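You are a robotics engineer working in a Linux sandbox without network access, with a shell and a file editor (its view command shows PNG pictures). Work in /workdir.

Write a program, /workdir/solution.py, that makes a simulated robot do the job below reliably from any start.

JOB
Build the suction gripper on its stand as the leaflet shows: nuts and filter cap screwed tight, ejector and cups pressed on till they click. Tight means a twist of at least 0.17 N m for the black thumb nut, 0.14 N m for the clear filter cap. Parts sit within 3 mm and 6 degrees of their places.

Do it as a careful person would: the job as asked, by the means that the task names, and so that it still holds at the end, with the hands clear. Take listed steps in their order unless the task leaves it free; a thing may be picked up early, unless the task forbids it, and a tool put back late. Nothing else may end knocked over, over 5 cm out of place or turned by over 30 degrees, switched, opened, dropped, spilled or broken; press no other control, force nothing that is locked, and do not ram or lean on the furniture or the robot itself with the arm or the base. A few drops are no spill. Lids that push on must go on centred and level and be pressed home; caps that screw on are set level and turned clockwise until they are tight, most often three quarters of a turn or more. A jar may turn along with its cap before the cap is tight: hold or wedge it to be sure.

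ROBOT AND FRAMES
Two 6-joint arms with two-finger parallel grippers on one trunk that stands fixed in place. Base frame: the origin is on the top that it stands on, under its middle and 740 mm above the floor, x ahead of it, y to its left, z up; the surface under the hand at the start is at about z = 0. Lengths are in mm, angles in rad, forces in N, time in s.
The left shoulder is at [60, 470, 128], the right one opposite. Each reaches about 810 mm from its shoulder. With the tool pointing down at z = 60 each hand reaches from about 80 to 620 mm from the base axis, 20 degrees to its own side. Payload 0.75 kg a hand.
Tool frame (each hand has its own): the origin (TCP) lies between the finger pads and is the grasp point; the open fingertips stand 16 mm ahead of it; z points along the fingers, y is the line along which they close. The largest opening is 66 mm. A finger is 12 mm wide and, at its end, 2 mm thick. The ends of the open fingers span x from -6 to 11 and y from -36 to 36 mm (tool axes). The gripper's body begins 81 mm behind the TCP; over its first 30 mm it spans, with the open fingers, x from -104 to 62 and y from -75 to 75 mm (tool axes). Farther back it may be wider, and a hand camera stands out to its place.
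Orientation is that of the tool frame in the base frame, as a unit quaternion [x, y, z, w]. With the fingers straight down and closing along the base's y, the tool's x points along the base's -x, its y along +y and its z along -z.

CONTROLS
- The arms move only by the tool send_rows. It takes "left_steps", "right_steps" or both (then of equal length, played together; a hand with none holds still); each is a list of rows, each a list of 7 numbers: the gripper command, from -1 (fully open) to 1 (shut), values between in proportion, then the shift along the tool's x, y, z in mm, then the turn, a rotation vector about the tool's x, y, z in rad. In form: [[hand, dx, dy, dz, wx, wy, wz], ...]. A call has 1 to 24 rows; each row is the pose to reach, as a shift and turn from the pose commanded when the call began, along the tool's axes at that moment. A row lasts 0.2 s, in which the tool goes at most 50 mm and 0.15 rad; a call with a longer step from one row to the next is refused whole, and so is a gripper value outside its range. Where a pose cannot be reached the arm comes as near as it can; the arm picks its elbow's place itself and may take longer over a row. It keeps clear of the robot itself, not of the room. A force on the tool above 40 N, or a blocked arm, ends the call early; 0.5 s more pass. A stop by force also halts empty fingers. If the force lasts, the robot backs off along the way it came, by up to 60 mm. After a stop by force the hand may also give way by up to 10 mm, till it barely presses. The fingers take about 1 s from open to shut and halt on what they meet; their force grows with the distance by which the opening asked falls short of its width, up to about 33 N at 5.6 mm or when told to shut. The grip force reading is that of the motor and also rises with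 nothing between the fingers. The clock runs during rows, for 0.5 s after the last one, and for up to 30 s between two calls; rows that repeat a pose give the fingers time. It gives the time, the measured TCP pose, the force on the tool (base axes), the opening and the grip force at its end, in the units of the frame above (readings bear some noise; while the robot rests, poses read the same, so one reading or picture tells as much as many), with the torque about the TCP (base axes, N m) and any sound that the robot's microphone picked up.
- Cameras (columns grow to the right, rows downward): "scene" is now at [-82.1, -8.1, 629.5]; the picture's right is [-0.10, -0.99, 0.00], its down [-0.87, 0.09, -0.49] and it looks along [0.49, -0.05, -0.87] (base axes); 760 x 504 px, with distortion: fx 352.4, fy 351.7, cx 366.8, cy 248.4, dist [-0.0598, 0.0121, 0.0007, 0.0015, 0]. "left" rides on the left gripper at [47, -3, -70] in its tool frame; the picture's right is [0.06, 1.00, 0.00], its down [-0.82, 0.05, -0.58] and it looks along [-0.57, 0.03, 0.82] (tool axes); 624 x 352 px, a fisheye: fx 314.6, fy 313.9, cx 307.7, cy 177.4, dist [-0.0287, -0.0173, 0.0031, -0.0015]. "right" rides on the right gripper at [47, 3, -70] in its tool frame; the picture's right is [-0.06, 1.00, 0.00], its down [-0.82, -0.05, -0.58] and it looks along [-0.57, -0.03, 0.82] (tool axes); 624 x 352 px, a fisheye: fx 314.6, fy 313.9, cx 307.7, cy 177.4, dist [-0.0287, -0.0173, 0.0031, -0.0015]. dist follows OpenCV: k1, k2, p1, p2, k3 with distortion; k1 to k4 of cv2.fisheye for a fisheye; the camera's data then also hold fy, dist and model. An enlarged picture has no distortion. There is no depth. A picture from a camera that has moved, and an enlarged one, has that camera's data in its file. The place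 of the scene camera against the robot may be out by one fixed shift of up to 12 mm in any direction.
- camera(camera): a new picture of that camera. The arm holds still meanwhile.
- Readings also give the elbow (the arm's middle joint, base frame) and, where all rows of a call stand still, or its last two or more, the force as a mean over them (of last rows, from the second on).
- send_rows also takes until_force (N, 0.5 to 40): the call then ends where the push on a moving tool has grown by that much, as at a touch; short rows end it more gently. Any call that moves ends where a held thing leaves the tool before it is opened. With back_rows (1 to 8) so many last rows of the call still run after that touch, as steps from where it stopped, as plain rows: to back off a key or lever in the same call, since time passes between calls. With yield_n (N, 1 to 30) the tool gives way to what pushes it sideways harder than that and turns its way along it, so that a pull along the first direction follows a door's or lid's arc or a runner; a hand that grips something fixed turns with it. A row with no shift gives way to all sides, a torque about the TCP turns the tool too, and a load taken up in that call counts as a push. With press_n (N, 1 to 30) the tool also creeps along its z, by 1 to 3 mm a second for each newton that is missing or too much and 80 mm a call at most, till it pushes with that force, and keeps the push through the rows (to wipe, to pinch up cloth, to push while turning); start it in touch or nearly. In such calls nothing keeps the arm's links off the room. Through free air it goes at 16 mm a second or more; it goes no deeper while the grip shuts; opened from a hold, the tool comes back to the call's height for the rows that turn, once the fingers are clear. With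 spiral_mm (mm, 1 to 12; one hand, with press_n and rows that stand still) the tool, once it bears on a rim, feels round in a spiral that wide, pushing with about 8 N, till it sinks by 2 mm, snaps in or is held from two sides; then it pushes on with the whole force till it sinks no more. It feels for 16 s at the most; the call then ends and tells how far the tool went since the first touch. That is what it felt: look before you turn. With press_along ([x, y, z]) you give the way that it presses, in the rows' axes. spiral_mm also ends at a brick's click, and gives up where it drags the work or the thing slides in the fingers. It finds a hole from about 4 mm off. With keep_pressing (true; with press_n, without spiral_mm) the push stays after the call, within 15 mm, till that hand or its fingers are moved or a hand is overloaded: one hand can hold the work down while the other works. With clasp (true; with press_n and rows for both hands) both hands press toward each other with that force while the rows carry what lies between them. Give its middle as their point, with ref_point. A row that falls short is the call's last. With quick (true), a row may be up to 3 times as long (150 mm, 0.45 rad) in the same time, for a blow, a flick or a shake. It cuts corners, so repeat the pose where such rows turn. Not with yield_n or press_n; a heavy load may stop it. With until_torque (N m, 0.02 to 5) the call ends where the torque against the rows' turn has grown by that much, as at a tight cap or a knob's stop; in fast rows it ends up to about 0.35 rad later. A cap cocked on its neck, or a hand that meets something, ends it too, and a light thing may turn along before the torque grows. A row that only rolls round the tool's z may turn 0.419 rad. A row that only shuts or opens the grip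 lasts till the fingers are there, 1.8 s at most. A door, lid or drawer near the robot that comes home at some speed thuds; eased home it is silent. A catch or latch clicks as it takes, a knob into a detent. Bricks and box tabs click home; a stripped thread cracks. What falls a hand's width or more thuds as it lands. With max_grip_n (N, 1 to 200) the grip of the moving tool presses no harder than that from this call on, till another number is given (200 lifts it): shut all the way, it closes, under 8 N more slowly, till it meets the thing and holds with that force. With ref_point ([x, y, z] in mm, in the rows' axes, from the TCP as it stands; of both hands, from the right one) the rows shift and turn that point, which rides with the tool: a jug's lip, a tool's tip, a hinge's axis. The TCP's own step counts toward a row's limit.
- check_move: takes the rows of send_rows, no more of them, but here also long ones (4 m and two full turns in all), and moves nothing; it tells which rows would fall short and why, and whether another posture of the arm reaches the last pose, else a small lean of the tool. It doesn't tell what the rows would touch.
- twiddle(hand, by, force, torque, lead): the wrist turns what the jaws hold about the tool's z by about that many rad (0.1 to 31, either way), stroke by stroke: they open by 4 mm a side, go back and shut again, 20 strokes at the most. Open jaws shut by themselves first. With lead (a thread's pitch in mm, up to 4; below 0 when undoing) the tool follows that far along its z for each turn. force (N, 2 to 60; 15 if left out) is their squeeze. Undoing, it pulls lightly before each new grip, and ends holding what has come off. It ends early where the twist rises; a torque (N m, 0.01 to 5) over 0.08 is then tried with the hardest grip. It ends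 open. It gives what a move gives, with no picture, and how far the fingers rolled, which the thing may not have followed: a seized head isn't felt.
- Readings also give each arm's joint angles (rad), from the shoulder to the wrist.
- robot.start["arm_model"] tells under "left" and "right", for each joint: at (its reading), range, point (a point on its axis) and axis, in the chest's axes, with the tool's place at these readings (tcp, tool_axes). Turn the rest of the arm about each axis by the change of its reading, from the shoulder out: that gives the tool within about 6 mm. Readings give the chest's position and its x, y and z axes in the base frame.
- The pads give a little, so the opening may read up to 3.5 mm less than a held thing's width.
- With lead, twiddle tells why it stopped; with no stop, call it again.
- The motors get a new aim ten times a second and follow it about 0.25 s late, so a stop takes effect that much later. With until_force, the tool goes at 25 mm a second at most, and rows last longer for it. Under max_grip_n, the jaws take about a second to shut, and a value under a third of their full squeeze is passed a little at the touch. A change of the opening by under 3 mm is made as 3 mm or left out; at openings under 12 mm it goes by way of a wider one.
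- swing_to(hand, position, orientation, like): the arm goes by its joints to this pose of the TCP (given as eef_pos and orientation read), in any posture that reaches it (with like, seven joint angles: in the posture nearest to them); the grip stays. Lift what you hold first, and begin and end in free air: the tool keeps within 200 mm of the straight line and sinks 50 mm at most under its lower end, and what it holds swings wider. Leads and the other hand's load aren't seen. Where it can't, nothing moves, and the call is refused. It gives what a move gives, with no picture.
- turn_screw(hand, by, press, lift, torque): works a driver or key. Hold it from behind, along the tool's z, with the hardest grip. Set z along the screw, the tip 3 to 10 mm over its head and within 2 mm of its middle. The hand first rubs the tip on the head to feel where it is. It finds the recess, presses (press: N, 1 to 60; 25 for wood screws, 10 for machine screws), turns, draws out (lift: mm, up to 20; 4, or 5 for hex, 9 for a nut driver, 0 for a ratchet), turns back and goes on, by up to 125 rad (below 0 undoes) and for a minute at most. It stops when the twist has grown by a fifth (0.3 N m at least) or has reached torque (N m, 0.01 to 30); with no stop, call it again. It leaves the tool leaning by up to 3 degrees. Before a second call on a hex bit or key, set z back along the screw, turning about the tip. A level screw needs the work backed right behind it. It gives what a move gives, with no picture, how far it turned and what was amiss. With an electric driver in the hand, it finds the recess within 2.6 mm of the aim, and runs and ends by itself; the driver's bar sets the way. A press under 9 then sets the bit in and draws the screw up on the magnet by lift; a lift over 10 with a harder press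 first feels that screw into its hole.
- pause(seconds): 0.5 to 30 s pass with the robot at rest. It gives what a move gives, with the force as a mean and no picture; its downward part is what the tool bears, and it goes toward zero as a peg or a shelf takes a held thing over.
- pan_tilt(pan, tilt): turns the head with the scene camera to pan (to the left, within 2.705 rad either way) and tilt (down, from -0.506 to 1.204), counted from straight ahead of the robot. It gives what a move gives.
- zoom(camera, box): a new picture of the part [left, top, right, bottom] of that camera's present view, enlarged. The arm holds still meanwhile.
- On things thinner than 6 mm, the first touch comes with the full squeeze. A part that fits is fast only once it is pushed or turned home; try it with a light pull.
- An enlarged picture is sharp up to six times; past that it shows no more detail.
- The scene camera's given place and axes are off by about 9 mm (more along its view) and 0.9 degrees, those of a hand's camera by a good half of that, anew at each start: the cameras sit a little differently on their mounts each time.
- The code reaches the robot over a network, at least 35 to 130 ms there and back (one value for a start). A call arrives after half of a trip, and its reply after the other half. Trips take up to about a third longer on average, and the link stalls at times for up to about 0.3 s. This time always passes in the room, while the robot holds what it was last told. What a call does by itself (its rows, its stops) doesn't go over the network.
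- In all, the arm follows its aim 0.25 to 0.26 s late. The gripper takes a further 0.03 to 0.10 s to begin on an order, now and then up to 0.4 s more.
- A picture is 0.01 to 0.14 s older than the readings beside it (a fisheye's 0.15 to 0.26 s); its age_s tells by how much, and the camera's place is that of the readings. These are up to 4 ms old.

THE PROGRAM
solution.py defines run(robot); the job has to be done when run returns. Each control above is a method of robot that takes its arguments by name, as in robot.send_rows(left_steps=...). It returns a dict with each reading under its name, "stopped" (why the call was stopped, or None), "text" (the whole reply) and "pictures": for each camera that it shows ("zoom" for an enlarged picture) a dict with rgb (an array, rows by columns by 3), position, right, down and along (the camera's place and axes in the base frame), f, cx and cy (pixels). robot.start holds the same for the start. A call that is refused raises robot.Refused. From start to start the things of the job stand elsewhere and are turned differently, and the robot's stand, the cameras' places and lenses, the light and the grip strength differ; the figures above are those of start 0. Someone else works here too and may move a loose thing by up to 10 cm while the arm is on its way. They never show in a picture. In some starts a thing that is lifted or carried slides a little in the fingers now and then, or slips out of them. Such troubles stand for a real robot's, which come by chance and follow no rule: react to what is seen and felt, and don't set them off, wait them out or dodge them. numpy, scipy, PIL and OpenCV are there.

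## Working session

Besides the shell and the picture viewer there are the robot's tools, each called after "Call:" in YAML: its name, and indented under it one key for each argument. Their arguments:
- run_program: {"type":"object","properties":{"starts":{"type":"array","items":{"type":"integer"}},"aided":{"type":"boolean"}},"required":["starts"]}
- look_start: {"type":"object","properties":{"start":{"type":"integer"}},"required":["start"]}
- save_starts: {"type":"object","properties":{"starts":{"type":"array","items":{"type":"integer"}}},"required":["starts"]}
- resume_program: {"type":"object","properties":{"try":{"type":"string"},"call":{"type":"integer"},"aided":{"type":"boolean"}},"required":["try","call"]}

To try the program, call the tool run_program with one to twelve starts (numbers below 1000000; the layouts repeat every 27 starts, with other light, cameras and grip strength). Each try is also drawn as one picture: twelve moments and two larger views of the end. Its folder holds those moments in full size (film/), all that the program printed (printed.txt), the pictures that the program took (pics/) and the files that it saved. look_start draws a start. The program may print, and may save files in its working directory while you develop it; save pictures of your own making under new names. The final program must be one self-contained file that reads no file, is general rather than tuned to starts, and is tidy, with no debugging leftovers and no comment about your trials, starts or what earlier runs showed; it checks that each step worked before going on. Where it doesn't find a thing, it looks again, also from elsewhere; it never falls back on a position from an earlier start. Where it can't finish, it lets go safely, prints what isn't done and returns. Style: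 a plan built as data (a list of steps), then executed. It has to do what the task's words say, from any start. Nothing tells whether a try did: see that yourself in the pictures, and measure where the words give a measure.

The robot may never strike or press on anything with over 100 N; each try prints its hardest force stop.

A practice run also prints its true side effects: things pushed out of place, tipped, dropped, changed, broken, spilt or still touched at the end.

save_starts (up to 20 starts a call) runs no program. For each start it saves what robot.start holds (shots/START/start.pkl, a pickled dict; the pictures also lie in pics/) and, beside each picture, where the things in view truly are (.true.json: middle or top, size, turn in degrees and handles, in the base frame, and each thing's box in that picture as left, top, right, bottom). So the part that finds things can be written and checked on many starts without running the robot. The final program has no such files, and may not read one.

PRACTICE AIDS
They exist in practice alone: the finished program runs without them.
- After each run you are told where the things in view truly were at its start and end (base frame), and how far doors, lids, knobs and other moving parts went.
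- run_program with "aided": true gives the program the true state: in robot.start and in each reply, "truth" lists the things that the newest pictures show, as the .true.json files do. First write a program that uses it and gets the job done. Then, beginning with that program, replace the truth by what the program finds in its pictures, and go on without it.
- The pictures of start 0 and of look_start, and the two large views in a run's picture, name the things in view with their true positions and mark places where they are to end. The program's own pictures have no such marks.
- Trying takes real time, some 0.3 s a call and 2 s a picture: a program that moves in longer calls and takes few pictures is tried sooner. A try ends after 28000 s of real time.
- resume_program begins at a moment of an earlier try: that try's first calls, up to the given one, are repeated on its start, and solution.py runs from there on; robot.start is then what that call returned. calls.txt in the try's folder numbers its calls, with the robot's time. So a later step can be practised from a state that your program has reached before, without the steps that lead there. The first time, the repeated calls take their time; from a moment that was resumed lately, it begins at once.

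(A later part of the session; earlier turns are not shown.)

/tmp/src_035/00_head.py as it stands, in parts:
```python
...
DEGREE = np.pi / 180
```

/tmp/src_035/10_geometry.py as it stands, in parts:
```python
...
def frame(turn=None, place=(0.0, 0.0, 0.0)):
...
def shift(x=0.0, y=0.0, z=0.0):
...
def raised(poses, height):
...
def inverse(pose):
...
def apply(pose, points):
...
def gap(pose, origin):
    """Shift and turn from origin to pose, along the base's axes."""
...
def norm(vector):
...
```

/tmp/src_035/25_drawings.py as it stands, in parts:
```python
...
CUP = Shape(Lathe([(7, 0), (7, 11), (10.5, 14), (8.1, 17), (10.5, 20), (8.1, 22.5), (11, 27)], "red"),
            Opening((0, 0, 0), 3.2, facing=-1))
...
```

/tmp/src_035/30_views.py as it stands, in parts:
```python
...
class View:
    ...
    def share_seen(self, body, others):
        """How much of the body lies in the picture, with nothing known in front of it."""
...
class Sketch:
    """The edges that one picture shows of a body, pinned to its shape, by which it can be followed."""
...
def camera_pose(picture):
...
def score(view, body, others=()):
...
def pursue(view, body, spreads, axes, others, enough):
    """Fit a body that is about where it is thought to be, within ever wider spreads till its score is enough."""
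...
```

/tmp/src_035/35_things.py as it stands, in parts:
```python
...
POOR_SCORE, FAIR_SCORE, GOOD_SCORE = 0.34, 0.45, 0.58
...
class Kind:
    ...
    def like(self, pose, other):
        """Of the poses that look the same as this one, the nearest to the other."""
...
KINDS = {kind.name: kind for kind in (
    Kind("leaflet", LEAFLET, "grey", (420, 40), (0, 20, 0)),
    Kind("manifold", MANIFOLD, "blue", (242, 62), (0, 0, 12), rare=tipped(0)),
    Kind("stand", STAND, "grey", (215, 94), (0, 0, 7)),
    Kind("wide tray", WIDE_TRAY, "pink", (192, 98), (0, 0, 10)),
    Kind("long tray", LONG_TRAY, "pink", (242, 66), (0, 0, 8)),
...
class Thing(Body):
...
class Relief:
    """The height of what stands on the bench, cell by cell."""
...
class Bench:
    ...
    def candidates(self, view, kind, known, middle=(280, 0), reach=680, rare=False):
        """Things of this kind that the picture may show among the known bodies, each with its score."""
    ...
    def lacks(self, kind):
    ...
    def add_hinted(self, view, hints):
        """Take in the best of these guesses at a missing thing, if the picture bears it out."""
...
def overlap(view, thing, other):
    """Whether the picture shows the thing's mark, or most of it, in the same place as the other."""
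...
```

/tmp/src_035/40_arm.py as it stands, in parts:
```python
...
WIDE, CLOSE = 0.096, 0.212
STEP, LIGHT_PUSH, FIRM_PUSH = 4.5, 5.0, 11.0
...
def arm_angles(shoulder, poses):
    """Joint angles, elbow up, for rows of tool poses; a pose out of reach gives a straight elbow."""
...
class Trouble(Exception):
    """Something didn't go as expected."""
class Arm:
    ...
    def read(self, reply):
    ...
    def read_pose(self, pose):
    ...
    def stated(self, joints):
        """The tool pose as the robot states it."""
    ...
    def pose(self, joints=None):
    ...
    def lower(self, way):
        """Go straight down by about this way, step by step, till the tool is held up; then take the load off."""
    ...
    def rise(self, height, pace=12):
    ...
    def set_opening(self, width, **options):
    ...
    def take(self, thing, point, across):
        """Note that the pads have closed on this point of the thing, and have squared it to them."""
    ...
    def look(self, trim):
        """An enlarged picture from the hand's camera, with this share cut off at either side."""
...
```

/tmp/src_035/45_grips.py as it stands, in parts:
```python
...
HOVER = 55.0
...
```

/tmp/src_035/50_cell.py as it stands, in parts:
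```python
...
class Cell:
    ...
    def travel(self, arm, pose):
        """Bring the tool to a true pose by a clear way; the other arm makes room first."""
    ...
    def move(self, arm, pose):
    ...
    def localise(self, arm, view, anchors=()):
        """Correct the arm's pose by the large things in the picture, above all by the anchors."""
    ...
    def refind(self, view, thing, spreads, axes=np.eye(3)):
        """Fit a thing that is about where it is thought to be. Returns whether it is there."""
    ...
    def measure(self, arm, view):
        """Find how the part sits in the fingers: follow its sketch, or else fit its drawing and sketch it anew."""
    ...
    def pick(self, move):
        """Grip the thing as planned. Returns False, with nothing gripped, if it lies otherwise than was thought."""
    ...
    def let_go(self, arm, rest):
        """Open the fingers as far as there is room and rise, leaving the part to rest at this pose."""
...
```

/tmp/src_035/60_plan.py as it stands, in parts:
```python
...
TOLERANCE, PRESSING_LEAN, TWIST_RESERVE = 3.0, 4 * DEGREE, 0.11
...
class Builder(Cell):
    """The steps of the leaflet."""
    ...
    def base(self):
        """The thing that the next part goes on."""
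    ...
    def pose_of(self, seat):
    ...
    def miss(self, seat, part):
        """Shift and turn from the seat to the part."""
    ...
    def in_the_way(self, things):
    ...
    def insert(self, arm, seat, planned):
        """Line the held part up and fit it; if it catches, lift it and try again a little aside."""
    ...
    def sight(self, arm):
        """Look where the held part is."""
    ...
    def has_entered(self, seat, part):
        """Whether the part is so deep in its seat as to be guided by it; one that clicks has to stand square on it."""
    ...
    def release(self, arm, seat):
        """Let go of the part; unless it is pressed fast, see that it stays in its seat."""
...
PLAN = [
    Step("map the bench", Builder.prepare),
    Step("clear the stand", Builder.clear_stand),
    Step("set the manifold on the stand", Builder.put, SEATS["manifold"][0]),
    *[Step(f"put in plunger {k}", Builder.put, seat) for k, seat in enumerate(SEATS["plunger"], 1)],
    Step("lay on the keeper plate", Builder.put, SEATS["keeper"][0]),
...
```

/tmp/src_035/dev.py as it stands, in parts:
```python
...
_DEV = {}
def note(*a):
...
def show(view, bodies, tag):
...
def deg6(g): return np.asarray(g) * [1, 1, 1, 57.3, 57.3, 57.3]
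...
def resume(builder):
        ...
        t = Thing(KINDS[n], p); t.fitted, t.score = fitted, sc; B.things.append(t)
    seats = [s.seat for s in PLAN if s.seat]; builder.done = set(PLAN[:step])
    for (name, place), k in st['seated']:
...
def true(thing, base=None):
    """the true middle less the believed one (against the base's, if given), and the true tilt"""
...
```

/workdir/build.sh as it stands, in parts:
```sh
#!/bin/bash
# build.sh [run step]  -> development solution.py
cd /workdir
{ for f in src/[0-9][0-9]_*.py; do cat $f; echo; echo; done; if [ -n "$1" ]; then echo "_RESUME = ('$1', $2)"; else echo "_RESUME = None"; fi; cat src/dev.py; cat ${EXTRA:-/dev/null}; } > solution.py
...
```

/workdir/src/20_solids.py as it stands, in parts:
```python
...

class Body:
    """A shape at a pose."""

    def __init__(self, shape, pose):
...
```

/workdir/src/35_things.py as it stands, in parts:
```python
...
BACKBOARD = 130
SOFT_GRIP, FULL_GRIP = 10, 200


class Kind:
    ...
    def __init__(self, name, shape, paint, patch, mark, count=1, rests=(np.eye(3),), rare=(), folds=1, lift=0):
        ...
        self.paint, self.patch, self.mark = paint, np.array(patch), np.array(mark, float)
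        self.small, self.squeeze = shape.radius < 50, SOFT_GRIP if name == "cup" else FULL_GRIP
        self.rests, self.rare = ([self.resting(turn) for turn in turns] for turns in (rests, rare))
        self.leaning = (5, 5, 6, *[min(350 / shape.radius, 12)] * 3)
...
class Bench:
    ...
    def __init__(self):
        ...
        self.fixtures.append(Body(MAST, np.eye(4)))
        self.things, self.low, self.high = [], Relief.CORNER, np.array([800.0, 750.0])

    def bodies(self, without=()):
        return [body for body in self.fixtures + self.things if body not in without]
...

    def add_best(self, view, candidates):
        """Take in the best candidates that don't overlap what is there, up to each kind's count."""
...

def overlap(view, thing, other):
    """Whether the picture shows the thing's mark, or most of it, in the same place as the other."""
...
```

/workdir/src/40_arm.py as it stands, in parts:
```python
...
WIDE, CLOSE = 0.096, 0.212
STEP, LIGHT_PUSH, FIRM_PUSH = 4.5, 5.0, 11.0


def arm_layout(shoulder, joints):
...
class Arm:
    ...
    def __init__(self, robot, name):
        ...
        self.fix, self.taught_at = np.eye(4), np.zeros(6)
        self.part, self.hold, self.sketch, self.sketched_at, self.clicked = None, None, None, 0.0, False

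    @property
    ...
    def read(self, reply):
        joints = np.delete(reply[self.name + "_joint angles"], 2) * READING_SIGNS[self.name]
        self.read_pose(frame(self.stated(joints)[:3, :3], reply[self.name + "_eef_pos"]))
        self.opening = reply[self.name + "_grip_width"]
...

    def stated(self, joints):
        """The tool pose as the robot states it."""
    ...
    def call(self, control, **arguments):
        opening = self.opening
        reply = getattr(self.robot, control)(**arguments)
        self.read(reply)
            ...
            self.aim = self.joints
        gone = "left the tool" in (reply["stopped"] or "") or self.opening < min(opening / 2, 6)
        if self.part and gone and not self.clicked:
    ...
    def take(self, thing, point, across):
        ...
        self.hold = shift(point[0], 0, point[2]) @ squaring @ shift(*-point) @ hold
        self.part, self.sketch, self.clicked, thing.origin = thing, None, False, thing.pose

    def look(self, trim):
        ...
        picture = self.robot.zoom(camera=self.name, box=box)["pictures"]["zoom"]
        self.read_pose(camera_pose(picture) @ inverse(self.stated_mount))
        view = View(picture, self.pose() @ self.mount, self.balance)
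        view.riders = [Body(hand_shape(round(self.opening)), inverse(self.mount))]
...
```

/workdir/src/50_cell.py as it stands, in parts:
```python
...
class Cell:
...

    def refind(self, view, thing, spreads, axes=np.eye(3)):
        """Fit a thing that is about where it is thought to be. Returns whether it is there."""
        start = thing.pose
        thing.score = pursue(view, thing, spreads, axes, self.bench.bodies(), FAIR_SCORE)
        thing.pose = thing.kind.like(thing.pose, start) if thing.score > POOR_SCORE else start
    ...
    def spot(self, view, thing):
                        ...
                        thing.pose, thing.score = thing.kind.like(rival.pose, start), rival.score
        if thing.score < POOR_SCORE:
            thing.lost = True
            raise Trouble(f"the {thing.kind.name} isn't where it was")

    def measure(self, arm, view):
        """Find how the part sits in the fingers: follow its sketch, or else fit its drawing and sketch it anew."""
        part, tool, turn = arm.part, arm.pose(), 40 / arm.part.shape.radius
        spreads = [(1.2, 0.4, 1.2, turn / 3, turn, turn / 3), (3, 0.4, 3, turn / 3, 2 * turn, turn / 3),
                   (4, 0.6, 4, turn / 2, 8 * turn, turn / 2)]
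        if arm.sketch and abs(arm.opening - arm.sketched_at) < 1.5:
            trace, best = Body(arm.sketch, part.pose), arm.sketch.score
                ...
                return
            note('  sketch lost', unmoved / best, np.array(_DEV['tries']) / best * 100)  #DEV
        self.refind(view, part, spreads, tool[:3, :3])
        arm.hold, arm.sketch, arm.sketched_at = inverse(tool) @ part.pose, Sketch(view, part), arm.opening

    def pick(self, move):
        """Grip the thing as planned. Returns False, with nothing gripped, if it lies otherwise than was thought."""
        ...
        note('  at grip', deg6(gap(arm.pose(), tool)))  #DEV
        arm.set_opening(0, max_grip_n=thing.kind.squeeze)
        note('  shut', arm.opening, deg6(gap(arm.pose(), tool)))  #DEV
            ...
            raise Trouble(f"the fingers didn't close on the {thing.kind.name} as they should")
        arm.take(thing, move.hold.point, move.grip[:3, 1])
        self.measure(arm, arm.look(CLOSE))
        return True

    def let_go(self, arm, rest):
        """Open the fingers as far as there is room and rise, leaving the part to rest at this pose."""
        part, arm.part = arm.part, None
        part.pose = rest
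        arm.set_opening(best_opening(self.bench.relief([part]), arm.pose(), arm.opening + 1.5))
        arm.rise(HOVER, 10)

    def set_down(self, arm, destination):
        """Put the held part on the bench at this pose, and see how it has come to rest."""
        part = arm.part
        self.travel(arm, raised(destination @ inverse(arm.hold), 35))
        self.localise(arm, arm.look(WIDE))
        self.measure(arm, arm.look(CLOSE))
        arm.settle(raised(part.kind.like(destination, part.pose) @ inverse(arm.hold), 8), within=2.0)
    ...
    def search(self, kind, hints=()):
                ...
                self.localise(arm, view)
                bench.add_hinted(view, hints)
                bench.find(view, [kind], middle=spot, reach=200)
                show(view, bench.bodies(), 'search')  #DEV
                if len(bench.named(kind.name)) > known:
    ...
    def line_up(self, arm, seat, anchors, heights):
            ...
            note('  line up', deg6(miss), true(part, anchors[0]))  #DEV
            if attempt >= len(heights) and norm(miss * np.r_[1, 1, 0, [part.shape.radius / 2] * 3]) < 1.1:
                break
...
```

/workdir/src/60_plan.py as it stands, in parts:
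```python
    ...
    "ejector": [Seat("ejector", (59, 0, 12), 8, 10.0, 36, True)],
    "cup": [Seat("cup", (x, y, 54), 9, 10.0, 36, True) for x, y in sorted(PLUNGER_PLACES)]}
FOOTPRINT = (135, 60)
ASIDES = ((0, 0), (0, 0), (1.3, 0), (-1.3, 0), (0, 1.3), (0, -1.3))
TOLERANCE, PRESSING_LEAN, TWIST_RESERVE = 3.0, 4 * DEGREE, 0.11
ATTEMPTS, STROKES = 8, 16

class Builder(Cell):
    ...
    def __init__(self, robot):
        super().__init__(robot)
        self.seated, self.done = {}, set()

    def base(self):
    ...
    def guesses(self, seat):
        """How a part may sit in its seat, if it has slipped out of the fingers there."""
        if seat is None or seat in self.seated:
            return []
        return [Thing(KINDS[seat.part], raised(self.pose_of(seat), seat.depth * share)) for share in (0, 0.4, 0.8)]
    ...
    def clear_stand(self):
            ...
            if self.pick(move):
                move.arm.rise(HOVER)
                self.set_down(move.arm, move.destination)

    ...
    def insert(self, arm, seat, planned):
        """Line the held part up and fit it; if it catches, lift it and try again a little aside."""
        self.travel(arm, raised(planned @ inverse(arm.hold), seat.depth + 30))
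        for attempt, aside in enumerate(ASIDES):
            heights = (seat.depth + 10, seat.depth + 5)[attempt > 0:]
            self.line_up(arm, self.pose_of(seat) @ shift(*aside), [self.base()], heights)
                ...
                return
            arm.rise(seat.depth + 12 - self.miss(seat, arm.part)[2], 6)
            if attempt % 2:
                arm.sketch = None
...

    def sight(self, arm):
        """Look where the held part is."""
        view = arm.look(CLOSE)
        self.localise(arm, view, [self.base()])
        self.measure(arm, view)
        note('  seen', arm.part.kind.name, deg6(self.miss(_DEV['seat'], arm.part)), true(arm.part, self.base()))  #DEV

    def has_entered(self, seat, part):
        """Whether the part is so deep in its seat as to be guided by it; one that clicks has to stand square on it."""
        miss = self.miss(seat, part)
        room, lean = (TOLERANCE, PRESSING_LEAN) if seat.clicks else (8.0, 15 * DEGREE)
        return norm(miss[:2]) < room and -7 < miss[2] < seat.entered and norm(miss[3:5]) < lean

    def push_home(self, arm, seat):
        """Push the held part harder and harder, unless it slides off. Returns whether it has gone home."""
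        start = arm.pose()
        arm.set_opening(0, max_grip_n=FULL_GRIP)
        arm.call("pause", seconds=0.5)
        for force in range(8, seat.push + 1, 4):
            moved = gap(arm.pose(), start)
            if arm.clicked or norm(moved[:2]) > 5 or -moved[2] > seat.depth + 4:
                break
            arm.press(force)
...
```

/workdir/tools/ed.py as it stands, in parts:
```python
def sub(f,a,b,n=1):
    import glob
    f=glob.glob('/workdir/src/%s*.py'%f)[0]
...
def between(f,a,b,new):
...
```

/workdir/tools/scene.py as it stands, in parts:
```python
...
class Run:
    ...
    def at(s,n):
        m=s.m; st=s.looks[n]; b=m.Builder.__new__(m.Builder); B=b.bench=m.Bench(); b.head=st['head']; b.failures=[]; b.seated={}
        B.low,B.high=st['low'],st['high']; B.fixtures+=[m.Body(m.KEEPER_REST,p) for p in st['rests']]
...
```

```bash
cd /workdir; python3 - <<'E'
exec(open('tools/ed.py').read())
# --- squashed shapes
sub('20','''class Body:
    """A shape at a pose."""
''','''class Squashed:
    """A soft shape that is pressed flatter along one direction."""

    def __init__(self, shape, across):
        self.shape, self.middle, self.radius = shape, shape.middle, shape.radius
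        self.forth = shift(*shape.middle) @ frame(np.eye(3) - 0.2 * np.outer(across, across)) @ shift(*-shape.middle)
        self.back = np.linalg.inv(self.forth)

    def edges(self, eye, step):
        points, tangents, outs, paints = self.shape.edges(apply(self.back, eye), step)
        return apply(self.forth, points), tangents @ self.forth[:3, :3].T, outs, paints

    def hides(self, points, eye):
        return self.shape.hides(apply(self.back, points), apply(self.back, eye))


class Body:
    """A shape at a pose."""
''')
sub('35','''        self.small, self.squeeze = shape.radius < 50, SOFT_GRIP if name == "cup" else FULL_GRIP
''','''        self.small, self.soft = shape.radius < 50, shape is CUP
''')
sub('35','''SOFT_GRIP, FULL_GRIP = 10, 200
''','')
sub('40','''STEP, LIGHT_PUSH, FIRM_PUSH = 4.5, 5.0, 11.0
''','''STEP, LIGHT_PUSH, FIRM_PUSH = 4.5, 5.0, 11.0
SOFT_GRIP, FULL_GRIP = 10, 200
''')
# --- hints
sub('35','''        self.things, self.low, self.high = [], Relief.CORNER, np.array([800.0, 750.0])
''','''        self.things, self.low, self.high = [], Relief.CORNER, np.array([800.0, 750.0])
        self.mistakes = []
''')
between('35','    def add_best(','def overlap(','''    def mistrust(self, thing):
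        """Note that a closer look, or the fingers, didn't find this thing as it was thought to be."""
        self.mistakes.append(Thing(thing.kind, thing.pose))

    def credit(self, thing):
        """The thing's score, less something for each time that its like was seen at this place by mistake."""
        return thing.score - 0.08 * sum(other.kind is thing.kind and norm(other.middle - thing.middle) < 12
                                        for other in self.mistakes)

    def add_best(self, view, candidates, hinted):
        """Take in the best candidates that don't overlap what is there, up to each kind's count."""
        for thing in sorted(candidates + hinted, key=self.credit, reverse=True):
            peers = [other for other in self.things if other.kind.small == thing.kind.small
                     and not (thing in hinted and other.fitted and other.kind is not thing.kind)]
            taken = any(overlap(view, thing, other) or other.fitted and overlap(view, other, thing) for other in peers)
            if self.credit(thing) > FAIR_SCORE and self.lacks(thing.kind) and not taken:
                self.things.append(thing)

    def borne_out(self, view, hints):
        """Things that the picture may show right where these guesses are, each with its score."""
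        known, found = self.bodies(), []
        for hint in hints:
            if self.lacks(hint.kind) and view.share_seen(hint, known) > 0.3:
                thing = Thing(hint.kind, hint.pose)
                thing.score = pursue(view, thing, [(1.5, 1.5, 3, 1, 1, 1), hint.kind.leaning], np.eye(3), known, 0.8)
                found += [thing] * (norm(gap(thing.pose, hint.pose)[:2]) < 7)
        return found

    def find(self, view, kinds, hints=(), **region):
        """Take in the missing things of these kinds that the picture shows; large ones first, unlikely ones last."""
        groups = [[kind] for kind in kinds if not kind.small] + [[kind for kind in kinds if kind.small]]
        hinted = self.borne_out(view, hints)
        for group, rare in itertools.product(groups, (False, True)):
            found = [thing for kind in group if self.lacks(kind)
                     for thing in self.candidates(view, kind, self.bodies(), rare=rare, **region)]
            self.add_best(view, found, [thing for thing in hinted
                                        if thing.kind in group and (self.credit(thing) < GOOD_SCORE) == rare])

    def update(self, view, hints):
        """Drop the loose things that are gone from their places, and find them again."""
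        self.things = [thing for thing in self.things if not thing.lost]
        known = self.bodies()
        self.things = [thing for thing in self.things
                       if thing.fitted or score(view, thing, known) > GOOD_SCORE or view.share_seen(thing, known) < 0.4]
        self.find(view, KINDS.values(), hints)


''')
sub('50','''                bench.add_hinted(view, hints)
                bench.find(view, [kind], middle=spot, reach=200)
''','''                bench.find(view, [kind], hints, middle=spot, reach=200)
''')
sub('50','''        if thing.score < POOR_SCORE:
            thing.lost = True
''','''        if thing.score < POOR_SCORE:
            thing.lost = True
            self.bench.mistrust(thing)
''')
between('50','        arm.set_opening(0, max_grip_n=thing.kind.squeeze)','        arm.take(','''        arm.set_opening(0, max_grip_n=SOFT_GRIP if thing.kind.soft else FULL_GRIP)
        note('  shut', arm.opening, deg6(gap(arm.pose(), tool)))  #DEV
        if not -(8 if thing.kind.soft else 4) < arm.opening - move.hold.width < 4:
            self.failures.append(planned)
            self.bench.mistrust(thing)
            arm.set_opening(opening)
            raise Trouble(f"the fingers didn't close on the {thing.kind.name} as they should")
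''')
# --- measure
sub('50','''        """Find how the part sits in the fingers: follow its sketch, or else fit its drawing and sketch it anew."""
''','''        """Find how the part sits in the fingers: follow its sketch, or else fit its drawing and sketch it anew.

        Returns whether it was seen.
        """
''')
between('50','''                return
            note('  sketch lost''','    def pick(','''                return True
            note('  sketch lost', unmoved / best, np.array(_DEV['tries']) / best * 100)  #DEV
        across, others = arm.hold[1, :3], self.bench.bodies([part])
        squashed = part.kind.soft and arm.opening < 0.85 * np.ptp(part.shape.skin @ across)
        bodies = [Body(shape, part.pose) for shape in [part.shape] + [Squashed(part.shape, across)] * bool(squashed)]
        results = [pursue(view, body, spreads, tool[:3, :3], others, FAIR_SCORE) for body in bodies]
        body, seen = bodies[np.argmax(results)], max(results) > POOR_SCORE
        was = part.pose  #DEV
        body.pose = part.pose = part.kind.like(body.pose, part.pose) if seen else part.pose
        note('  held', part.kind.name, np.array(results) * 100, np.r_[part.middle - apply(was, part.shape.middle), deg6(gap(part.pose, was))[3:]], true(part))  #DEV
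        show(view, [b for b in self.bench.bodies() if norm(b.middle - part.middle) < 200], part.kind.name)  #DEV
        arm.hold, arm.sketch, arm.sketched_at = inverse(tool) @ part.pose, Sketch(view, body), arm.opening
        return seen

''')
sub('50','''    def refind(self, view, thing, spreads, axes=np.eye(3)):''','''    def refind(self, view, thing, spreads):''')
sub('50','''pursue(view, thing, spreads, axes, self.bench.bodies(), FAIR_SCORE)''','''pursue(view, thing, spreads, np.eye(3), self.bench.bodies(), FAIR_SCORE)''')
# --- readings
between('40','        self.read_pose(frame(self.stated(joints)','    def stated(','''        pose = frame(self.stated(joints)[:3, :3], reply[self.name + "_eef_pos"])
        self.joints = arm_angles(self.shoulder, pose[None])[0]
        self.opening = reply[self.name + "_grip_width"]
        self.wrench = np.r_[reply[self.name + "_wrist_force"], reply[self.name + "_torque"]]

''')
sub('40','''        self.read_pose(camera_pose(picture) @ inverse(self.stated_mount))
''','')
sub('40','''        opening = self.opening
        reply = getattr(self.robot, control)(**arguments)''','''        reply = getattr(self.robot, control)(**arguments)''')
sub('40','''self.opening < min(opening / 2, 6)''','''self.opening < 0.6 * self.taken_at''')
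sub('40','''        self.part, self.hold, self.sketch, self.sketched_at, self.clicked = None, None, None, 0.0, False
''','''        self.part, self.hold, self.taken_at, self.clicked = None, None, 0.0, False
        self.sketch, self.sketched_at = None, 0.0
''')
sub('40','''        self.part, self.sketch, self.clicked, thing.origin = thing, None, False, thing.pose
''','''        self.part, self.taken_at, self.sketch, self.clicked = thing, self.opening, None, False
        thing.origin = thing.pose
''')
E
grep -n "zoom" -A3 runs/035_start55/calls.txt | head -10; python3 - <<'E'
import sys; sys.path.insert(0,'/workdir/tools')
from rec import load_run
s,c=load_run('035_start55',False)
for x in c:
    if x[1]=='zoom' and x[0]>30: print(x[3].keys()); break
E
```

```text
4:4 9.0 s zoom
5:5 9.1 s zoom
6:6 9.2 s zoom
7:7 9.4 s zoom
8:8 9.5 s zoom
9:9 9.6 s zoom
10:10 9.8 s zoom
11:11 9.9 s zoom
12:12 10.0 s zoom
13-13 18.1 s send_rows
dict_keys(['stopped', 'text', '0.73 times; it has an f, cx and cy of its own', 'truth', 'pictures'])
```

```bash
cd /workdir; python3 - <<'E'
exec(open('tools/ed.py').read())
sub('60','''9, 10.0, 36, True) for x, y in sorted''','''9, 8.3, 36, True) for x, y in sorted''')
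sub('60','''        self.seated, self.done = {}, set()
''','''        self.seated, self.begun, self.done = {}, set(), set()
''')
sub('60','''        if seat is None or seat in self.seated:
''','''        if seat not in self.begun or seat in self.seated:
''')
sub('60','''            move.arm.rise(HOVER)
            if move.final:''','''            self.lift_off(move.arm, HOVER)
            if move.final:''')
sub('60','''        self.travel(arm, raised(planned @ inverse(arm.hold), seat.depth + 30))
''','''        self.travel(arm, raised(planned @ inverse(arm.hold), seat.depth + 30))
        self.begun.add(seat)
''')
sub('60','''            arm.rise(seat.depth + 12 - self.miss(seat, arm.part)[2], 6)
''','''            self.lift_off(arm, seat.depth + 12 - self.miss(seat, arm.part)[2])
''')
between('60','    def sight(','    def has_entered(','''    def sight(self, arm):
        """Look where the held part is. Returns whether the picture shows both it and the work as they should be."""
        view = arm.look(CLOSE)
        seen = [self.localise(arm, view, [self.base()]), self.measure(arm, view)]
        note('  seen', arm.part.kind.name, deg6(self.miss(_DEV['seat'], arm.part)), true(arm.part, self.base()))  #DEV
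        return all(seen)

    def lift_off(self, arm, height):
        """Rise with the held part; off the assembly only a little at first, to see that the part comes free."""
        part, start, rest = arm.part, arm.pose(), arm.pose() @ arm.hold
        if self.seated and self.in_the_way([part]):
            arm.rise(TRIAL_LIFT, 3)
            lifted = (arm.pose() @ arm.hold)[2, 3]
            seen = self.sight(arm)
            note('  trial lift', lifted - rest[2, 3], 'lag', lifted - part.pose[2, 3], seen)  #DEV
            if not seen or part.pose[2, 3] < lifted - 0.4 * TRIAL_LIFT:
                arm.lower(lifted - rest[2, 3] - STEP)
                self.let_go(arm, rest)
                raise Trouble(f"the {part.kind.name} doesn't come free")
        arm.rise(max(start[2, 3] + height - arm.pose()[2, 3], 1), 9)

''')
sub('60','''            if arm.clicked or norm(moved[:2]) > 5 or -moved[2] > seat.depth + 4:
''','''            if arm.clicked or norm(moved[:2]) > astray or -moved[2] > seat.depth + too_deep:
''')
sub('60','''        start = arm.pose()
        arm.set_opening(0, max_grip_n=FULL_GRIP)
''','''        start, (astray, too_deep) = arm.pose(), (3, -1) if seat.clicks else (5, 4)
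        arm.set_opening(0, max_grip_n=FULL_GRIP)
''')
sub('60','''TOLERANCE, PRESSING_LEAN, TWIST_RESERVE = 3.0, 4 * DEGREE, 0.11
''','''TOLERANCE, PRESSING_LEAN, TWIST_RESERVE, TRIAL_LIFT = 3.0, 4 * DEGREE, 0.11, 10.0
''')
sub('50','''            if attempt >= len(heights) and norm(miss''','''            if norm(miss[3:]) > 20 * DEGREE:
                raise Trouble(f"the {part.kind.name} has turned in the fingers")
            if attempt >= len(heights) and norm(miss''')
sub('dev','''builder.done = set(PLAN[:step])''','''builder.done = set(PLAN[:step]); builder.begun = {s.seat for s in PLAN[:step] if s.seat}''')
E
cat > exp/stuck.py <<'E'
_push0 = Builder.push_home
_cnt = collections.Counter()
def _p(self, arm, seat):
    _cnt[seat] += 1
    if _cnt[seat] == 1:
        note('INJECT free lift'); return False
    ok = _push0(self, arm, seat)
    if ok and seat.clicks:
        part = arm.part; arm.clicked = False; self.sight(arm)
        note('INJECT stuck lift')
        try: self.lift_off(arm, 11); note('NOT DETECTED'); arm.lower(11); self.release(arm, seat)
        except Trouble as t: note('DETECTED', t); part.fitted, self.seated[seat] = True, part; part.pose = part.kind.like(self.pose_of(seat), part.pose)
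        raise _Done()
    return ok
class _Done(Exception): pass
_put0 = Builder.put
def _put(self, seat):
    try: _put0(self, seat)
    except _Done: pass
PLAN[:] = [s._replace(action=_put) if s.action is _put0 else s for s in PLAN]
Builder.push_home = _p
E
sed -i 's/b.failures=\[\]; b.seated={}/b.failures=[]; b.seated={}; b.begun=set()/' tools/scene.py
grep STEP runs/035_start55/log.txt | tail -7; EXTRA=exp/stuck.py ./build.sh 035_start55 15
```

```text
[524 909s c53] STEP 14 screw the filter cap tight
[565 991s c55] STEP 15 press in the ejector
[620 1093s c60] STEP 16 press on cup 1
[652 1153s c63] STEP 17 press on cup 2
[716 1278s c70] STEP 18 press on cup 3
[767 1369s c75] STEP 19 press on cup 4
[821 1460s c80] STEP 20 take the hands clear
```

Call:
resume_program:
  try: "035_start55"
  call: 565
  aided: true

```text
start 55: the program ran to its end; ended at 1634 s after 441 calls; force stops 0; side effects: none; picture: runs/036_start55/film.png
truly, at the start (base frame, mm): blue manifold middle [196.0, 223.0, 23.0], turned 52.0 degrees; keeper plate middle [351.0, 290.0, 16.0], turned -76.0 degrees; white filter middle [443.0, -279.0, 11.0], turned -1.0 degrees; brass plunger middle [203.0, 49.0, 28.0], turned -46.0 degrees; brass plunger middle [144.0, -261.0, 28.0], turned -65.0 degrees; brass plunger middle [240.0, -388.0, 28.0], turned -113.0 degrees; brass plunger middle [387.0, -455.0, 28.0], turned -2.0 degrees; black thumb nut middle [445.0, -363.0, 8.0], turned -141.0 degrees; black thumb nut middle [318.0, 7.0, 20.0], turned -126.0 degrees; clear filter cap middle [362.0, -191.0, 32.0], turned 13.0 degrees; vacuum ejector middle [525.0, -130.0, 9.0], turned 56.0 degrees; red suction cup middle [298.0, -137.0, 10.0], turned 141.0 degrees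; red suction cup middle [202.0, -162.0, 10.0], turned 41.0 degrees; red suction cup middle [252.0, -111.0, 10.0], turned -159.0 degrees; red suction cup middle [158.0, -310.0, 10.0], turned 22.0 degrees; plunger holder middle [260.0, -260.0, 9.0], turned -90.0 degrees
truly, at the end (base frame, mm): blue manifold middle [295.0, 29.0, 51.0], turned -90.0 degrees; keeper plate middle [295.0, 71.0, 55.0], turned -90.0 degrees; white filter middle [296.0, -72.0, 67.0], turned -56.0 degrees; brass plunger middle [312.0, 97.0, 64.0], turned 134.0 degrees; brass plunger middle [279.0, 97.0, 64.0], turned 87.0 degrees; brass plunger middle [279.0, 47.0, 64.0], turned 38.0 degrees; brass plunger middle [311.0, 47.0, 64.0], turned -118.0 degrees; black thumb nut middle [295.0, 11.0, 66.0], turned 98.0 degrees; black thumb nut middle [296.0, 133.0, 66.0], turned -100.0 degrees; clear filter cap middle [295.0, -72.0, 66.0], turned -91.0 degrees; vacuum ejector middle [295.0, -31.0, 69.0], turned -90.0 degrees; red suction cup middle [297.0, 35.0, 69.0], turned -121.0 degrees; red suction cup middle [202.0, -162.0, 10.0], turned 41.0 degrees; red suction cup middle [279.0, 97.0, 96.0], turned -178.0 degrees; red suction cup middle [312.0, 97.0, 96.0], turned -6.0 degrees; fittings holder middle [380.0, -260.0, 7.0], turned -90.0 degrees
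press on cup 3: the cup slipped out of the fingers
press on cup 3: the cup doesn't come free
press on cup 3: the cup has turned in the fingers
press on cup 3: there is no way to get hold of the cup
press on cup 3: there is no way to get hold of the cup
press on cup 3: there is no way to get hold of the cup
press on cup 3: there is no way to get hold of the cup
press on cup 3: there is no way to get hold of the cup
Not done: press on cup 3; press on cup 4; take the hands clear
```

```bash
cd /workdir; tools/lg.sh 036_start55 565 1100 "settle|localise|  lower|  move|follow|  press|refind|at grip" | cut -c1-150
```

```text
[565 0s] resumed left [-0.9 -1.6 -3.7 -0.2 0.6 0 ]
[565 0s] resumed right [-0.2 -0.2 -0.3 0 0. 0 ]
[565 0s] STEP 15 press in the ejector
[565 0s] plan right ejector 9.42 [524. -129. 9.] [180. 20. 9.] w 40 tilts [8, 8]
[574 1011s] shut 38.90 [0.2 -0.5 -2.4 -0.2 0.2 -0.1]
[575 1011s] held ejector [58.1] [0. -0.2 0.4 -2.9 1.4 -0.3] TRUE+1.2,-1.1,+0.3/t90~92
[588 1037s] plan right ejector 4.45 [161. 1. 12.] final w 40 tilts [28, 60]
[594 1047s] shut 38.90 [1.1 0.7 1. 0.1 -0.2 0 ]
[595 1047s] held ejector [60.9] [0.4 0.6 0.2 0.6 -1.1 0 ] TRUE+3.4,-0.4,-2.2/t90~89
[599 1057s] line up [0.1 1. 43.7 0.5 -0.8 0.2] TRUE+0.4,+0.2,-1.6/t1~0
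[601 1059s] line up [0.1 0.6 18.5 0.2 0.3 -0.1] TRUE-0.2,+0.5,-1.5/t0~0
[603 1062s] line up [0.1 -0.1 14.4 -0.2 -0.2 0.3] TRUE-0.9,+0.0,-1.4/t1~0
[608 1067s] seen ejector [-0.1 0 5.8 1.7 0 -0.4] TRUE+0.1,+0.8,+0.2/t1~1
[608 1067s] INJECT free lift
[610 1070s] seen ejector [-0.1 -0.2 5.8 0.7 0.7 -0.5] TRUE-0.1,+0.6,+0.3/t0~1
[610 1070s] trial lift 0.19 lag 0.28 True
[612 1072s] line up [1.1 0.4 25.2 0.4 0.1 -0.2] TRUE-0.1,-0.2,-1.1/t0~0
[616 1079s] line up [0.4 1.5 16.6 0.1 0 0.2] TRUE-0.3,-0.4,-1.6/t0~0
[618 1081s] line up [0.4 -0.4 12.2 0 -0.1 -0.3] TRUE-0.3,+0.5,-1.1/t1~0
[622 1085s] seen ejector [0.6 -0.2 8.2 1. 0.3 -0.2] TRUE+0.3,+0.7,-1.1/t1~1
[628 1096s] TEXT send_rows heard: snap
[630 1098s] seen ejector [-0.2 -0.5 0.8 0.5 0.1 -0.5] TRUE+0.2,+0.8,-0.8/t0~0
[630 1098s] INJECT stuck lift
[632 1101s] seen ejector [0.5 -0.2 3.7 0.5 0.6 -0.3] TRUE-0.7,+0.4,+1.4/t1~0
[632 1101s] trial lift 5.21 lag 2.38 True
[633 1102s] NOT DETECTED
[639 1111s] STEP 16 press on cup 1
[639 1111s] plan left cup 2.59 [106. -144. 11.] final w 21 tilts [43, 45]
[649 1136s] shut 16.80 [1.3 -1.1 0.8 -0.1 0.1 0.3]
[650 1136s] held cup [44.3 65.8] [0.1 0.3 1.4 0.2 -0.1 -1.9] TRUE+1.3,-2.0,-0.6/t88~88
[653 1144s] line up [2.1 1.6 38.5 -0.3 0.7 0 ] TRUE-0.4,+0.3,-0.1/t1~0
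[657 1152s] held cup [71.3] [0.8 -0.4 -0.1 -0.3 0 0 ] TRUE-0.4,+0.1,-0.7/t0~0
[657 1152s] line up [1.2 -0.9 20.2 -0.3 -0.3 0 ] TRUE-1.3,+0.9,-0.7/t0~0
[659 1155s] line up [-0.7 0.3 13.5 -0.1 0.3 0 ] TRUE-0.5,+0.7,-0.1/t0~0
[664 1160s] seen cup [0. -0.5 5.9 0.5 -0.2 0 ] TRUE-0.2,+0.7,+0.6/t1~0
[664 1160s] INJECT free lift
[666 1163s] seen cup [0.3 -0.9 18.4 -1.1 -1.4 0 ] TRUE-1.2,+0.7,+0.1/t2~1
[666 1163s] trial lift 12.90 lag 0.40 True
[668 1165s] line up [0.3 -1.8 20.8 -1.1 -1.4 0 ] TRUE-1.1,+0.6,+0.7/t2~1
[672 1172s] line up [0.1 0.3 16.2 -0.5 -0.1 0 ] TRUE-1.2,+0.6,+0.2/t1~0
[678 1178s] seen cup [0 -0.2 6.1 3.1 5.1 0 ] TRUE-0.3,-0.0,-0.6/t10~6
[680 1182s] seen cup [-0.4 -1.2 19.1 2.3 5.4 0 ] TRUE+0.0,-0.2,-0.6/t9~5
[680 1182s] trial lift 12.97 lag -0.07 True
[682 1184s] held cup [64.7] [1.2 -0.8 -0.9 1.3 3. 0 ] TRUE-0.2,-0.3,+0.7/t9~9
[682 1184s] line up [-0.1 -0.2 19.9 3.6 8.4 0 ] TRUE-1.1,+0.4,+0.7/t9~9
[686 1191s] line up [0.2 -0.6 16.2 -0.3 -0.1 0 ] TRUE-1.3,-0.1,-0.7/t0~0
[692 1198s] seen cup [-0.2 -0.7 5.9 4.8 6.1 0 ] TRUE-0.3,-0.1,-0.3/t8~7
[694 1201s] seen cup [-0.3 -1.7 18.3 3.2 5.4 0 ] TRUE-2.1,-0.5,+0.3/t6~6
[694 1201s] trial lift 13.02 lag 0.66 True
[696 1202s] line up [-0.5 -3.4 20.5 3.2 5.4 0 ] TRUE-1.9,-0.1,+0.1/t6~6
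[700 1210s] line up [-0.1 -0.9 15.5 -0.1 0.1 0 ] TRUE-2.1,-0.4,-0.0/t0~0
[706 1216s] seen cup [1. -0.6 5.6 1.6 3. 0 ] TRUE-1.9,+0.0,-0.1/t4~3
[712 1226s] TEXT send_rows heard: snap
[714 1228s] seen cup [0.1 0.2 0.6 2.2 3.6 0 ] TRUE-1.1,+0.3,-0.1/t4~4
[714 1228s] INJECT stuck lift
[716 1232s] seen cup [1.1 -2.4 11.1 1.7 3.6 0 ] TRUE-1.1,+0.9,-0.6/t4~4
[716 1232s] trial lift 10.48 lag 0.00 False
[722 1241s] DETECTED the cup doesn't come free
[722 1241s] STEP 17 press on cup 2
[722 1241s] plan right cup 6.96 [157. -309. 10.] [160. 70. 10.] w 21 tilts [17, 17]
[729 1259s] shut 17.40 [0 0.8 -0.5 0.1 0.3 -0.3]
[730 1259s] held cup [42.5 73.3] [-0.2 0 1.1 -0.1 0.3 0 ] TRUE+1.7,-1.3,-1.5/t88~87
[741 1278s] plan left cup 2.74 [149. 77. 11.] final w 21 tilts [42, 45]
[751 1304s] shut 16.80 [-1.8 -0.1 0.7 -0.1 -0.4 -0.6]
[752 1304s] held cup [43.5 70.1] [0.4 -0.1 1.3 0 -0.1 1.7] TRUE+1.6,-0.0,-1.7/t88~87
[756 1315s] line up [0.8 4.8 35.1 0.8 0.3 0 ] TRUE+1.1,-0.5,+0.4/t1~0
[758 1318s] held cup [65.9] [-0.2 -0.1 0 -0.3 0.2 0 ] TRUE+0.9,-1.0,+0.3/t0~0
[758 1318s] line up [0.9 0.3 19.2 -0.2 0.2 0 ] TRUE-0.0,-0.3,+0.3/t0~0
[761 1323s] line up [-0.8 -0.3 13.2 0 0.2 0 ] TRUE+0.7,+0.4,-0.7/t0~0
[766 1328s] seen cup [-0.3 0.1 5.4 0.4 -1.8 0 ] TRUE+0.6,-0.9,+0.1/t2~1
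[766 1328s] INJECT free lift
[768 1331s] seen cup [0.8 -0.1 15.3 1. -1.9 0 ] TRUE+0.6,-0.6,+1.2/t3~2
[768 1331s] trial lift 10.11 lag 0.18 True
[770 1333s] line up [0.9 -0.3 21.3 1. -2. 0 ] TRUE+0.5,-0.4,+0.2/t3~2
[774 1340s] line up [-0.8 -0.9 15.1 -0.5 -0.2 0 ] TRUE+0.7,-0.2,+0.4/t1~0
[777 1346s] line up [0.3 0.4 15.1 -0.2 -0.3 0 ] TRUE+0.7,-0.4,-0.6/t1~0
[783 1352s] seen cup [-0.1 -0.4 4.9 0.4 0.8 0 ] TRUE+0.8,-0.5,+0.6/t1~0
[789 1363s] TEXT send_rows heard: snap
[791 1365s] seen cup [0. 0.1 -0.1 1. 1. 0 ] TRUE-0.3,+0.2,-0.4/t1~1
[791 1365s] INJECT stuck lift
[793 1368s] seen cup [-0.3 -2.1 8.7 0.9 0.9 0 ] TRUE+0.0,+0.4,-0.3/t1~1
[793 1368s] trial lift 8.90 lag 0.00 False
[802 1380s] DETECTED the cup doesn't come free
[802 1380s] STEP 18 press on cup 3
[802 1380s] plan right cup 6.86 [296. -136. 10.] final w 14 tilts [28, 60]
[811 1402s] shut 14.80 [0.6 -1. -0.7 0.1 0.2 -0.3]
[812 1402s] held cup [34.6 67.9] [0.9 -0.9 1.2 -0.4 -0.5 -0.3] TRUE+0.4,+0.3,-0.9/t88~87
[816 1412s] line up [-1.3 -0.7 36.3 -0.5 0.3 0 ] TRUE+0.1,-0.4,-0.8/t1~0
[818 1415s] held cup [71.5 47.9] [0.6 0.4 -0.7 -1. -0.6 0 ] TRUE+1.8,-2.0,+0.5/t2~1
[818 1415s] line up [1.1 0 17. -1.2 -0.5 0 ] TRUE+0.9,-1.3,+0.5/t2~1
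[821 1420s] line up [-0.3 -0.5 13.6 -0.1 -0.1 0 ] TRUE+0.3,-1.6,-0.1/t0~0
[825 1426s] STOPPED send_rows stopped in row 3 (right hand): the held thing left the tool; the commanded pose is now the measured one
[825 1426s] TEXT send_rows stopped in row 3 (right hand): the held thing left the tool; the commanded pose is now the measured one
[825 1426s] TROUBLE the cup slipped out of the fingers 
[838 1438s] survey [('leaflet', 0.78, [516.0, 152.0, 132.0]), ('wide tray', 0.99, [259.0, -259.0, 9.0]), ('long tray', 0.96, [379.0, -259.0, 7.0]), ('
[838 1438s] STEP 18 press on cup 3
[838 1438s] plan left cup 0.50 [279. 48. 101.] final w 21 tilts [3, 0]
[845 1454s] shut 19.70 [1.3 0 -1.7 -0.1 0.5 0.2]
[846 1454s] held cup [64.] [-0.3 -0.6 0.3 1.8 2.5 -0.2] TRUE+0.4,-1.2,+0.1/t4~4
[848 1458s] seen cup [-0.9 0.2 17.1 -2.1 3.6 0 ] TRUE+0.9,-0.6,+0.5/t4~4
[848 1458s] trial lift 11.50 lag 0.84 True
[851 1465s] line up [2.6 1.5 42. -0.4 0 0. ] TRUE-0.7,-0.6,-0.5/t0~0
[854 1470s] line up [-0.1 -0.2 19. 0 0.1 0 ] TRUE-1.0,-0.7,-1.5/t0~0
[858 1477s] line up [0.5 0.4 14.3 0.1 0 0 ] TRUE-0.5,-0.4,-1.9/t1~0
[865 1486s] held cup [66.6 51.4] [0.2 0.1 6.4 1.7 4.1 0 ] TRUE+0.5,-1.5,+0.0/t4~4
[865 1486s] seen cup [0.5 0.2 5.5 1.4 3.7 0 ] TRUE-0.4,-0.8,+0.0/t4~4
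[865 1486s] INJECT free lift
[867 1489s] seen cup [-1.2 1.6 11.4 2.1 3.3 0 ] TRUE+1.4,-1.0,+0.2/t4~3
[867 1489s] trial lift 6.78 lag 0.91 True
[869 1491s] line up [-0.1 -0.1 23.9 1.9 4. 0 ] TRUE-0.9,-0.4,+0.6/t4~4
[873 1498s] line up [0.1 -0.4 17.3 -0.6 -0.5 0 ] TRUE-0.1,+0.4,+0.2/t1~0
[882 1510s] held cup [65.8 39.8] [1.4 0.2 16.4 8.7 14.7 -0.1] TRUE+0.6,-0.9,-0.1/t16~16
[882 1510s] seen cup [-0.1 0.1 5.1 7.8 13.9 0 ] TRUE-0.2,-0.2,-0.1/t16~16
[884 1513s] seen cup [-0.1 0.9 5.4 6.2 9. 0 ] TRUE+0.9,-0.4,+4.3/t11~11
[884 1513s] trial lift 5.33 lag 4.97 True
[892 1525s] TROUBLE the cup doesn't come free 
[902 1530s] survey [('leaflet', 0.78, [516.0, 152.0, 132.0]), ('wide tray', 0.99, [259.0, -259.0, 9.0]), ('long tray', 0.96, [379.0, -259.0, 7.0]), ('
[902 1530s] STEP 18 press on cup 3
[902 1530s] plan left cup 0.56 [280. 44. 103.] final w 21 tilts [12, 7]
[909 1547s] shut 19.40 [-0.6 1.5 -4.8 0.2 0.7 0.1]
[910 1547s] held cup [70.3] [-0.6 0.3 -0.9 -2.3 1.5 1.1] TRUE+0.6,-1.3,+0.3/t21~21
[912 1550s] seen cup [3.1 -0.5 14.6 5.4 17.4 0 ] TRUE-0.2,-1.2,+0.5/t18~18
[912 1550s] trial lift 10.04 lag 0.59 True
[915 1555s] line up [0.9 2.2 38.5 -0.1 -0.5 0 ] TRUE+1.1,-1.2,+1.0/t0~0
[917 1558s] line up [0.1 -0.9 18.2 -0.1 -0.1 0 ] TRUE-0.2,-1.1,-0.7/t0~0
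[919 1561s] line up [0.2 0.5 14.2 0 -0.1 0 ] TRUE+0.7,-0.5,+0.3/t0~0
[926 1569s] held cup [56.2 64.2] [2.3 -0.5 10.8 -0.2 20. -0.1] TRUE-0.5,-1.1,-4.3/t10~19
[926 1569s] seen cup [-1.2 -1.8 10.6 -0.5 19.3 0 ] TRUE-1.4,-0.4,-4.3/t10~19
[927 1575s] circle cup 1 -2.70 [0.6 1.4 5.8]
[931 1578s] seen cup [-1.5 -1.9 9.5 -1.2 20.2 0 ] TRUE-1.3,-0.3,-4.2/t12~20
[932 1584s] circle cup 1 -2.10 [1.6 -0.1 8.7]
[936 1587s] seen cup [-1.3 -2.3 8.2 -1.8 20.7 0 ] TRUE-0.6,-0.1,-2.8/t16~20
[938 1590s] sketch lost 0.68 [70.9 70.9 70.9]
[938 1590s] held cup [60.6 52.9] [-0.9 -0.2 -0.3 0 1.4 -0.1] TRUE+1.4,-1.3,-3.0/t6~23
[938 1590s] seen cup [-3.8 -3.9 18.6 -2. 22.9 0 ] TRUE+0.5,-0.5,-3.0/t6~23
[938 1590s] trial lift 10.33 lag -0.08 True
[940 1592s] line up [-3.5 -4.6 21.6 -2.2 22.9 0 ] TRUE+0.1,+0.2,-3.0/t6~23
[940 1592s] TROUBLE the cup has turned in the fingers 
[950 1607s] rival 0.64 [-0.3 5.4 -31.1] 1.18 TRUE+0.6,-0.9,-0.5/t88~87
[961 1615s] survey [('leaflet', 0.78, [516.0, 152.0, 132.0]), ('wide tray', 0.99, [259.0, -259.0, 9.0]), ('long tray', 0.96, [379.0, -259.0, 7.0]), ('
[961 1615s] STEP 18 press on cup 3
[961 1615s] plan left cup inf [296. 36. 69.] final w 21 tilts [92, 180]
[961 1615s] TROUBLE there is no way to get hold of the cup 
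[970 1615s] survey [('leaflet', 0.78, [516.0, 152.0, 132.0]), ('wide tray', 0.99, [259.0, -259.0, 9.0]), ('long tray', 0.96, [379.0, -259.0, 7.0]), ('
[970 1615s] STEP 18 press on cup 3
[970 1615s] plan left cup inf [296. 36. 69.] final w 21 tilts [92, 180]
[970 1615s] TROUBLE there is no way to get hold of the cup 
[979 1615s] survey [('leaflet', 0.78, [516.0, 152.0, 132.0]), ('wide tray', 0.99, [259.0, -259.0, 9.0]), ('long tray', 0.96, [379.0, -259.0, 7.0]), ('
[979 1615s] STEP 18 press on cup 3
[979 1615s] plan left cup inf [296. 36. 69.] final w 21 tilts [92, 180]
[979 1615s] TROUBLE there is no way to get hold of the cup 
[988 1615s] survey [('leaflet', 0.78, [516.0, 152.0, 132.0]), ('wide tray', 0.99, [259.0, -259.0, 9.0]), ('long tray', 0.96, [379.0, -259.0, 7.0]), ('
[988 1615s] STEP 18 press on cup 3
[988 1615s] plan left cup inf [296. 36. 69.] final w 21 tilts [92, 180]
[988 1615s] TROUBLE there is no way to get hold of the cup 
[997 1615s] survey [('leaflet', 0.78, [516.0, 152.0, 132.0]), ('wide tray', 0.99, [259.0, -259.0, 9.0]), ('long tray', 0.96, [379.0, -259.0, 7.0]), ('
[997 1615s] STEP 18 press on cup 3
[997 1615s] plan left cup inf [296. 36. 69.] final w 21 tilts [92, 180]
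[997 1615s] TROUBLE there is no way to get hold of the cup 
[1006 1615s] survey [('leaflet', 0.78, [516.0, 152.0, 132.0]), ('wide tray', 0.99, [259.0, -259.0, 9.0]), ('long tray', 0.96, [379.0, -259.0, 7.0]), (
```

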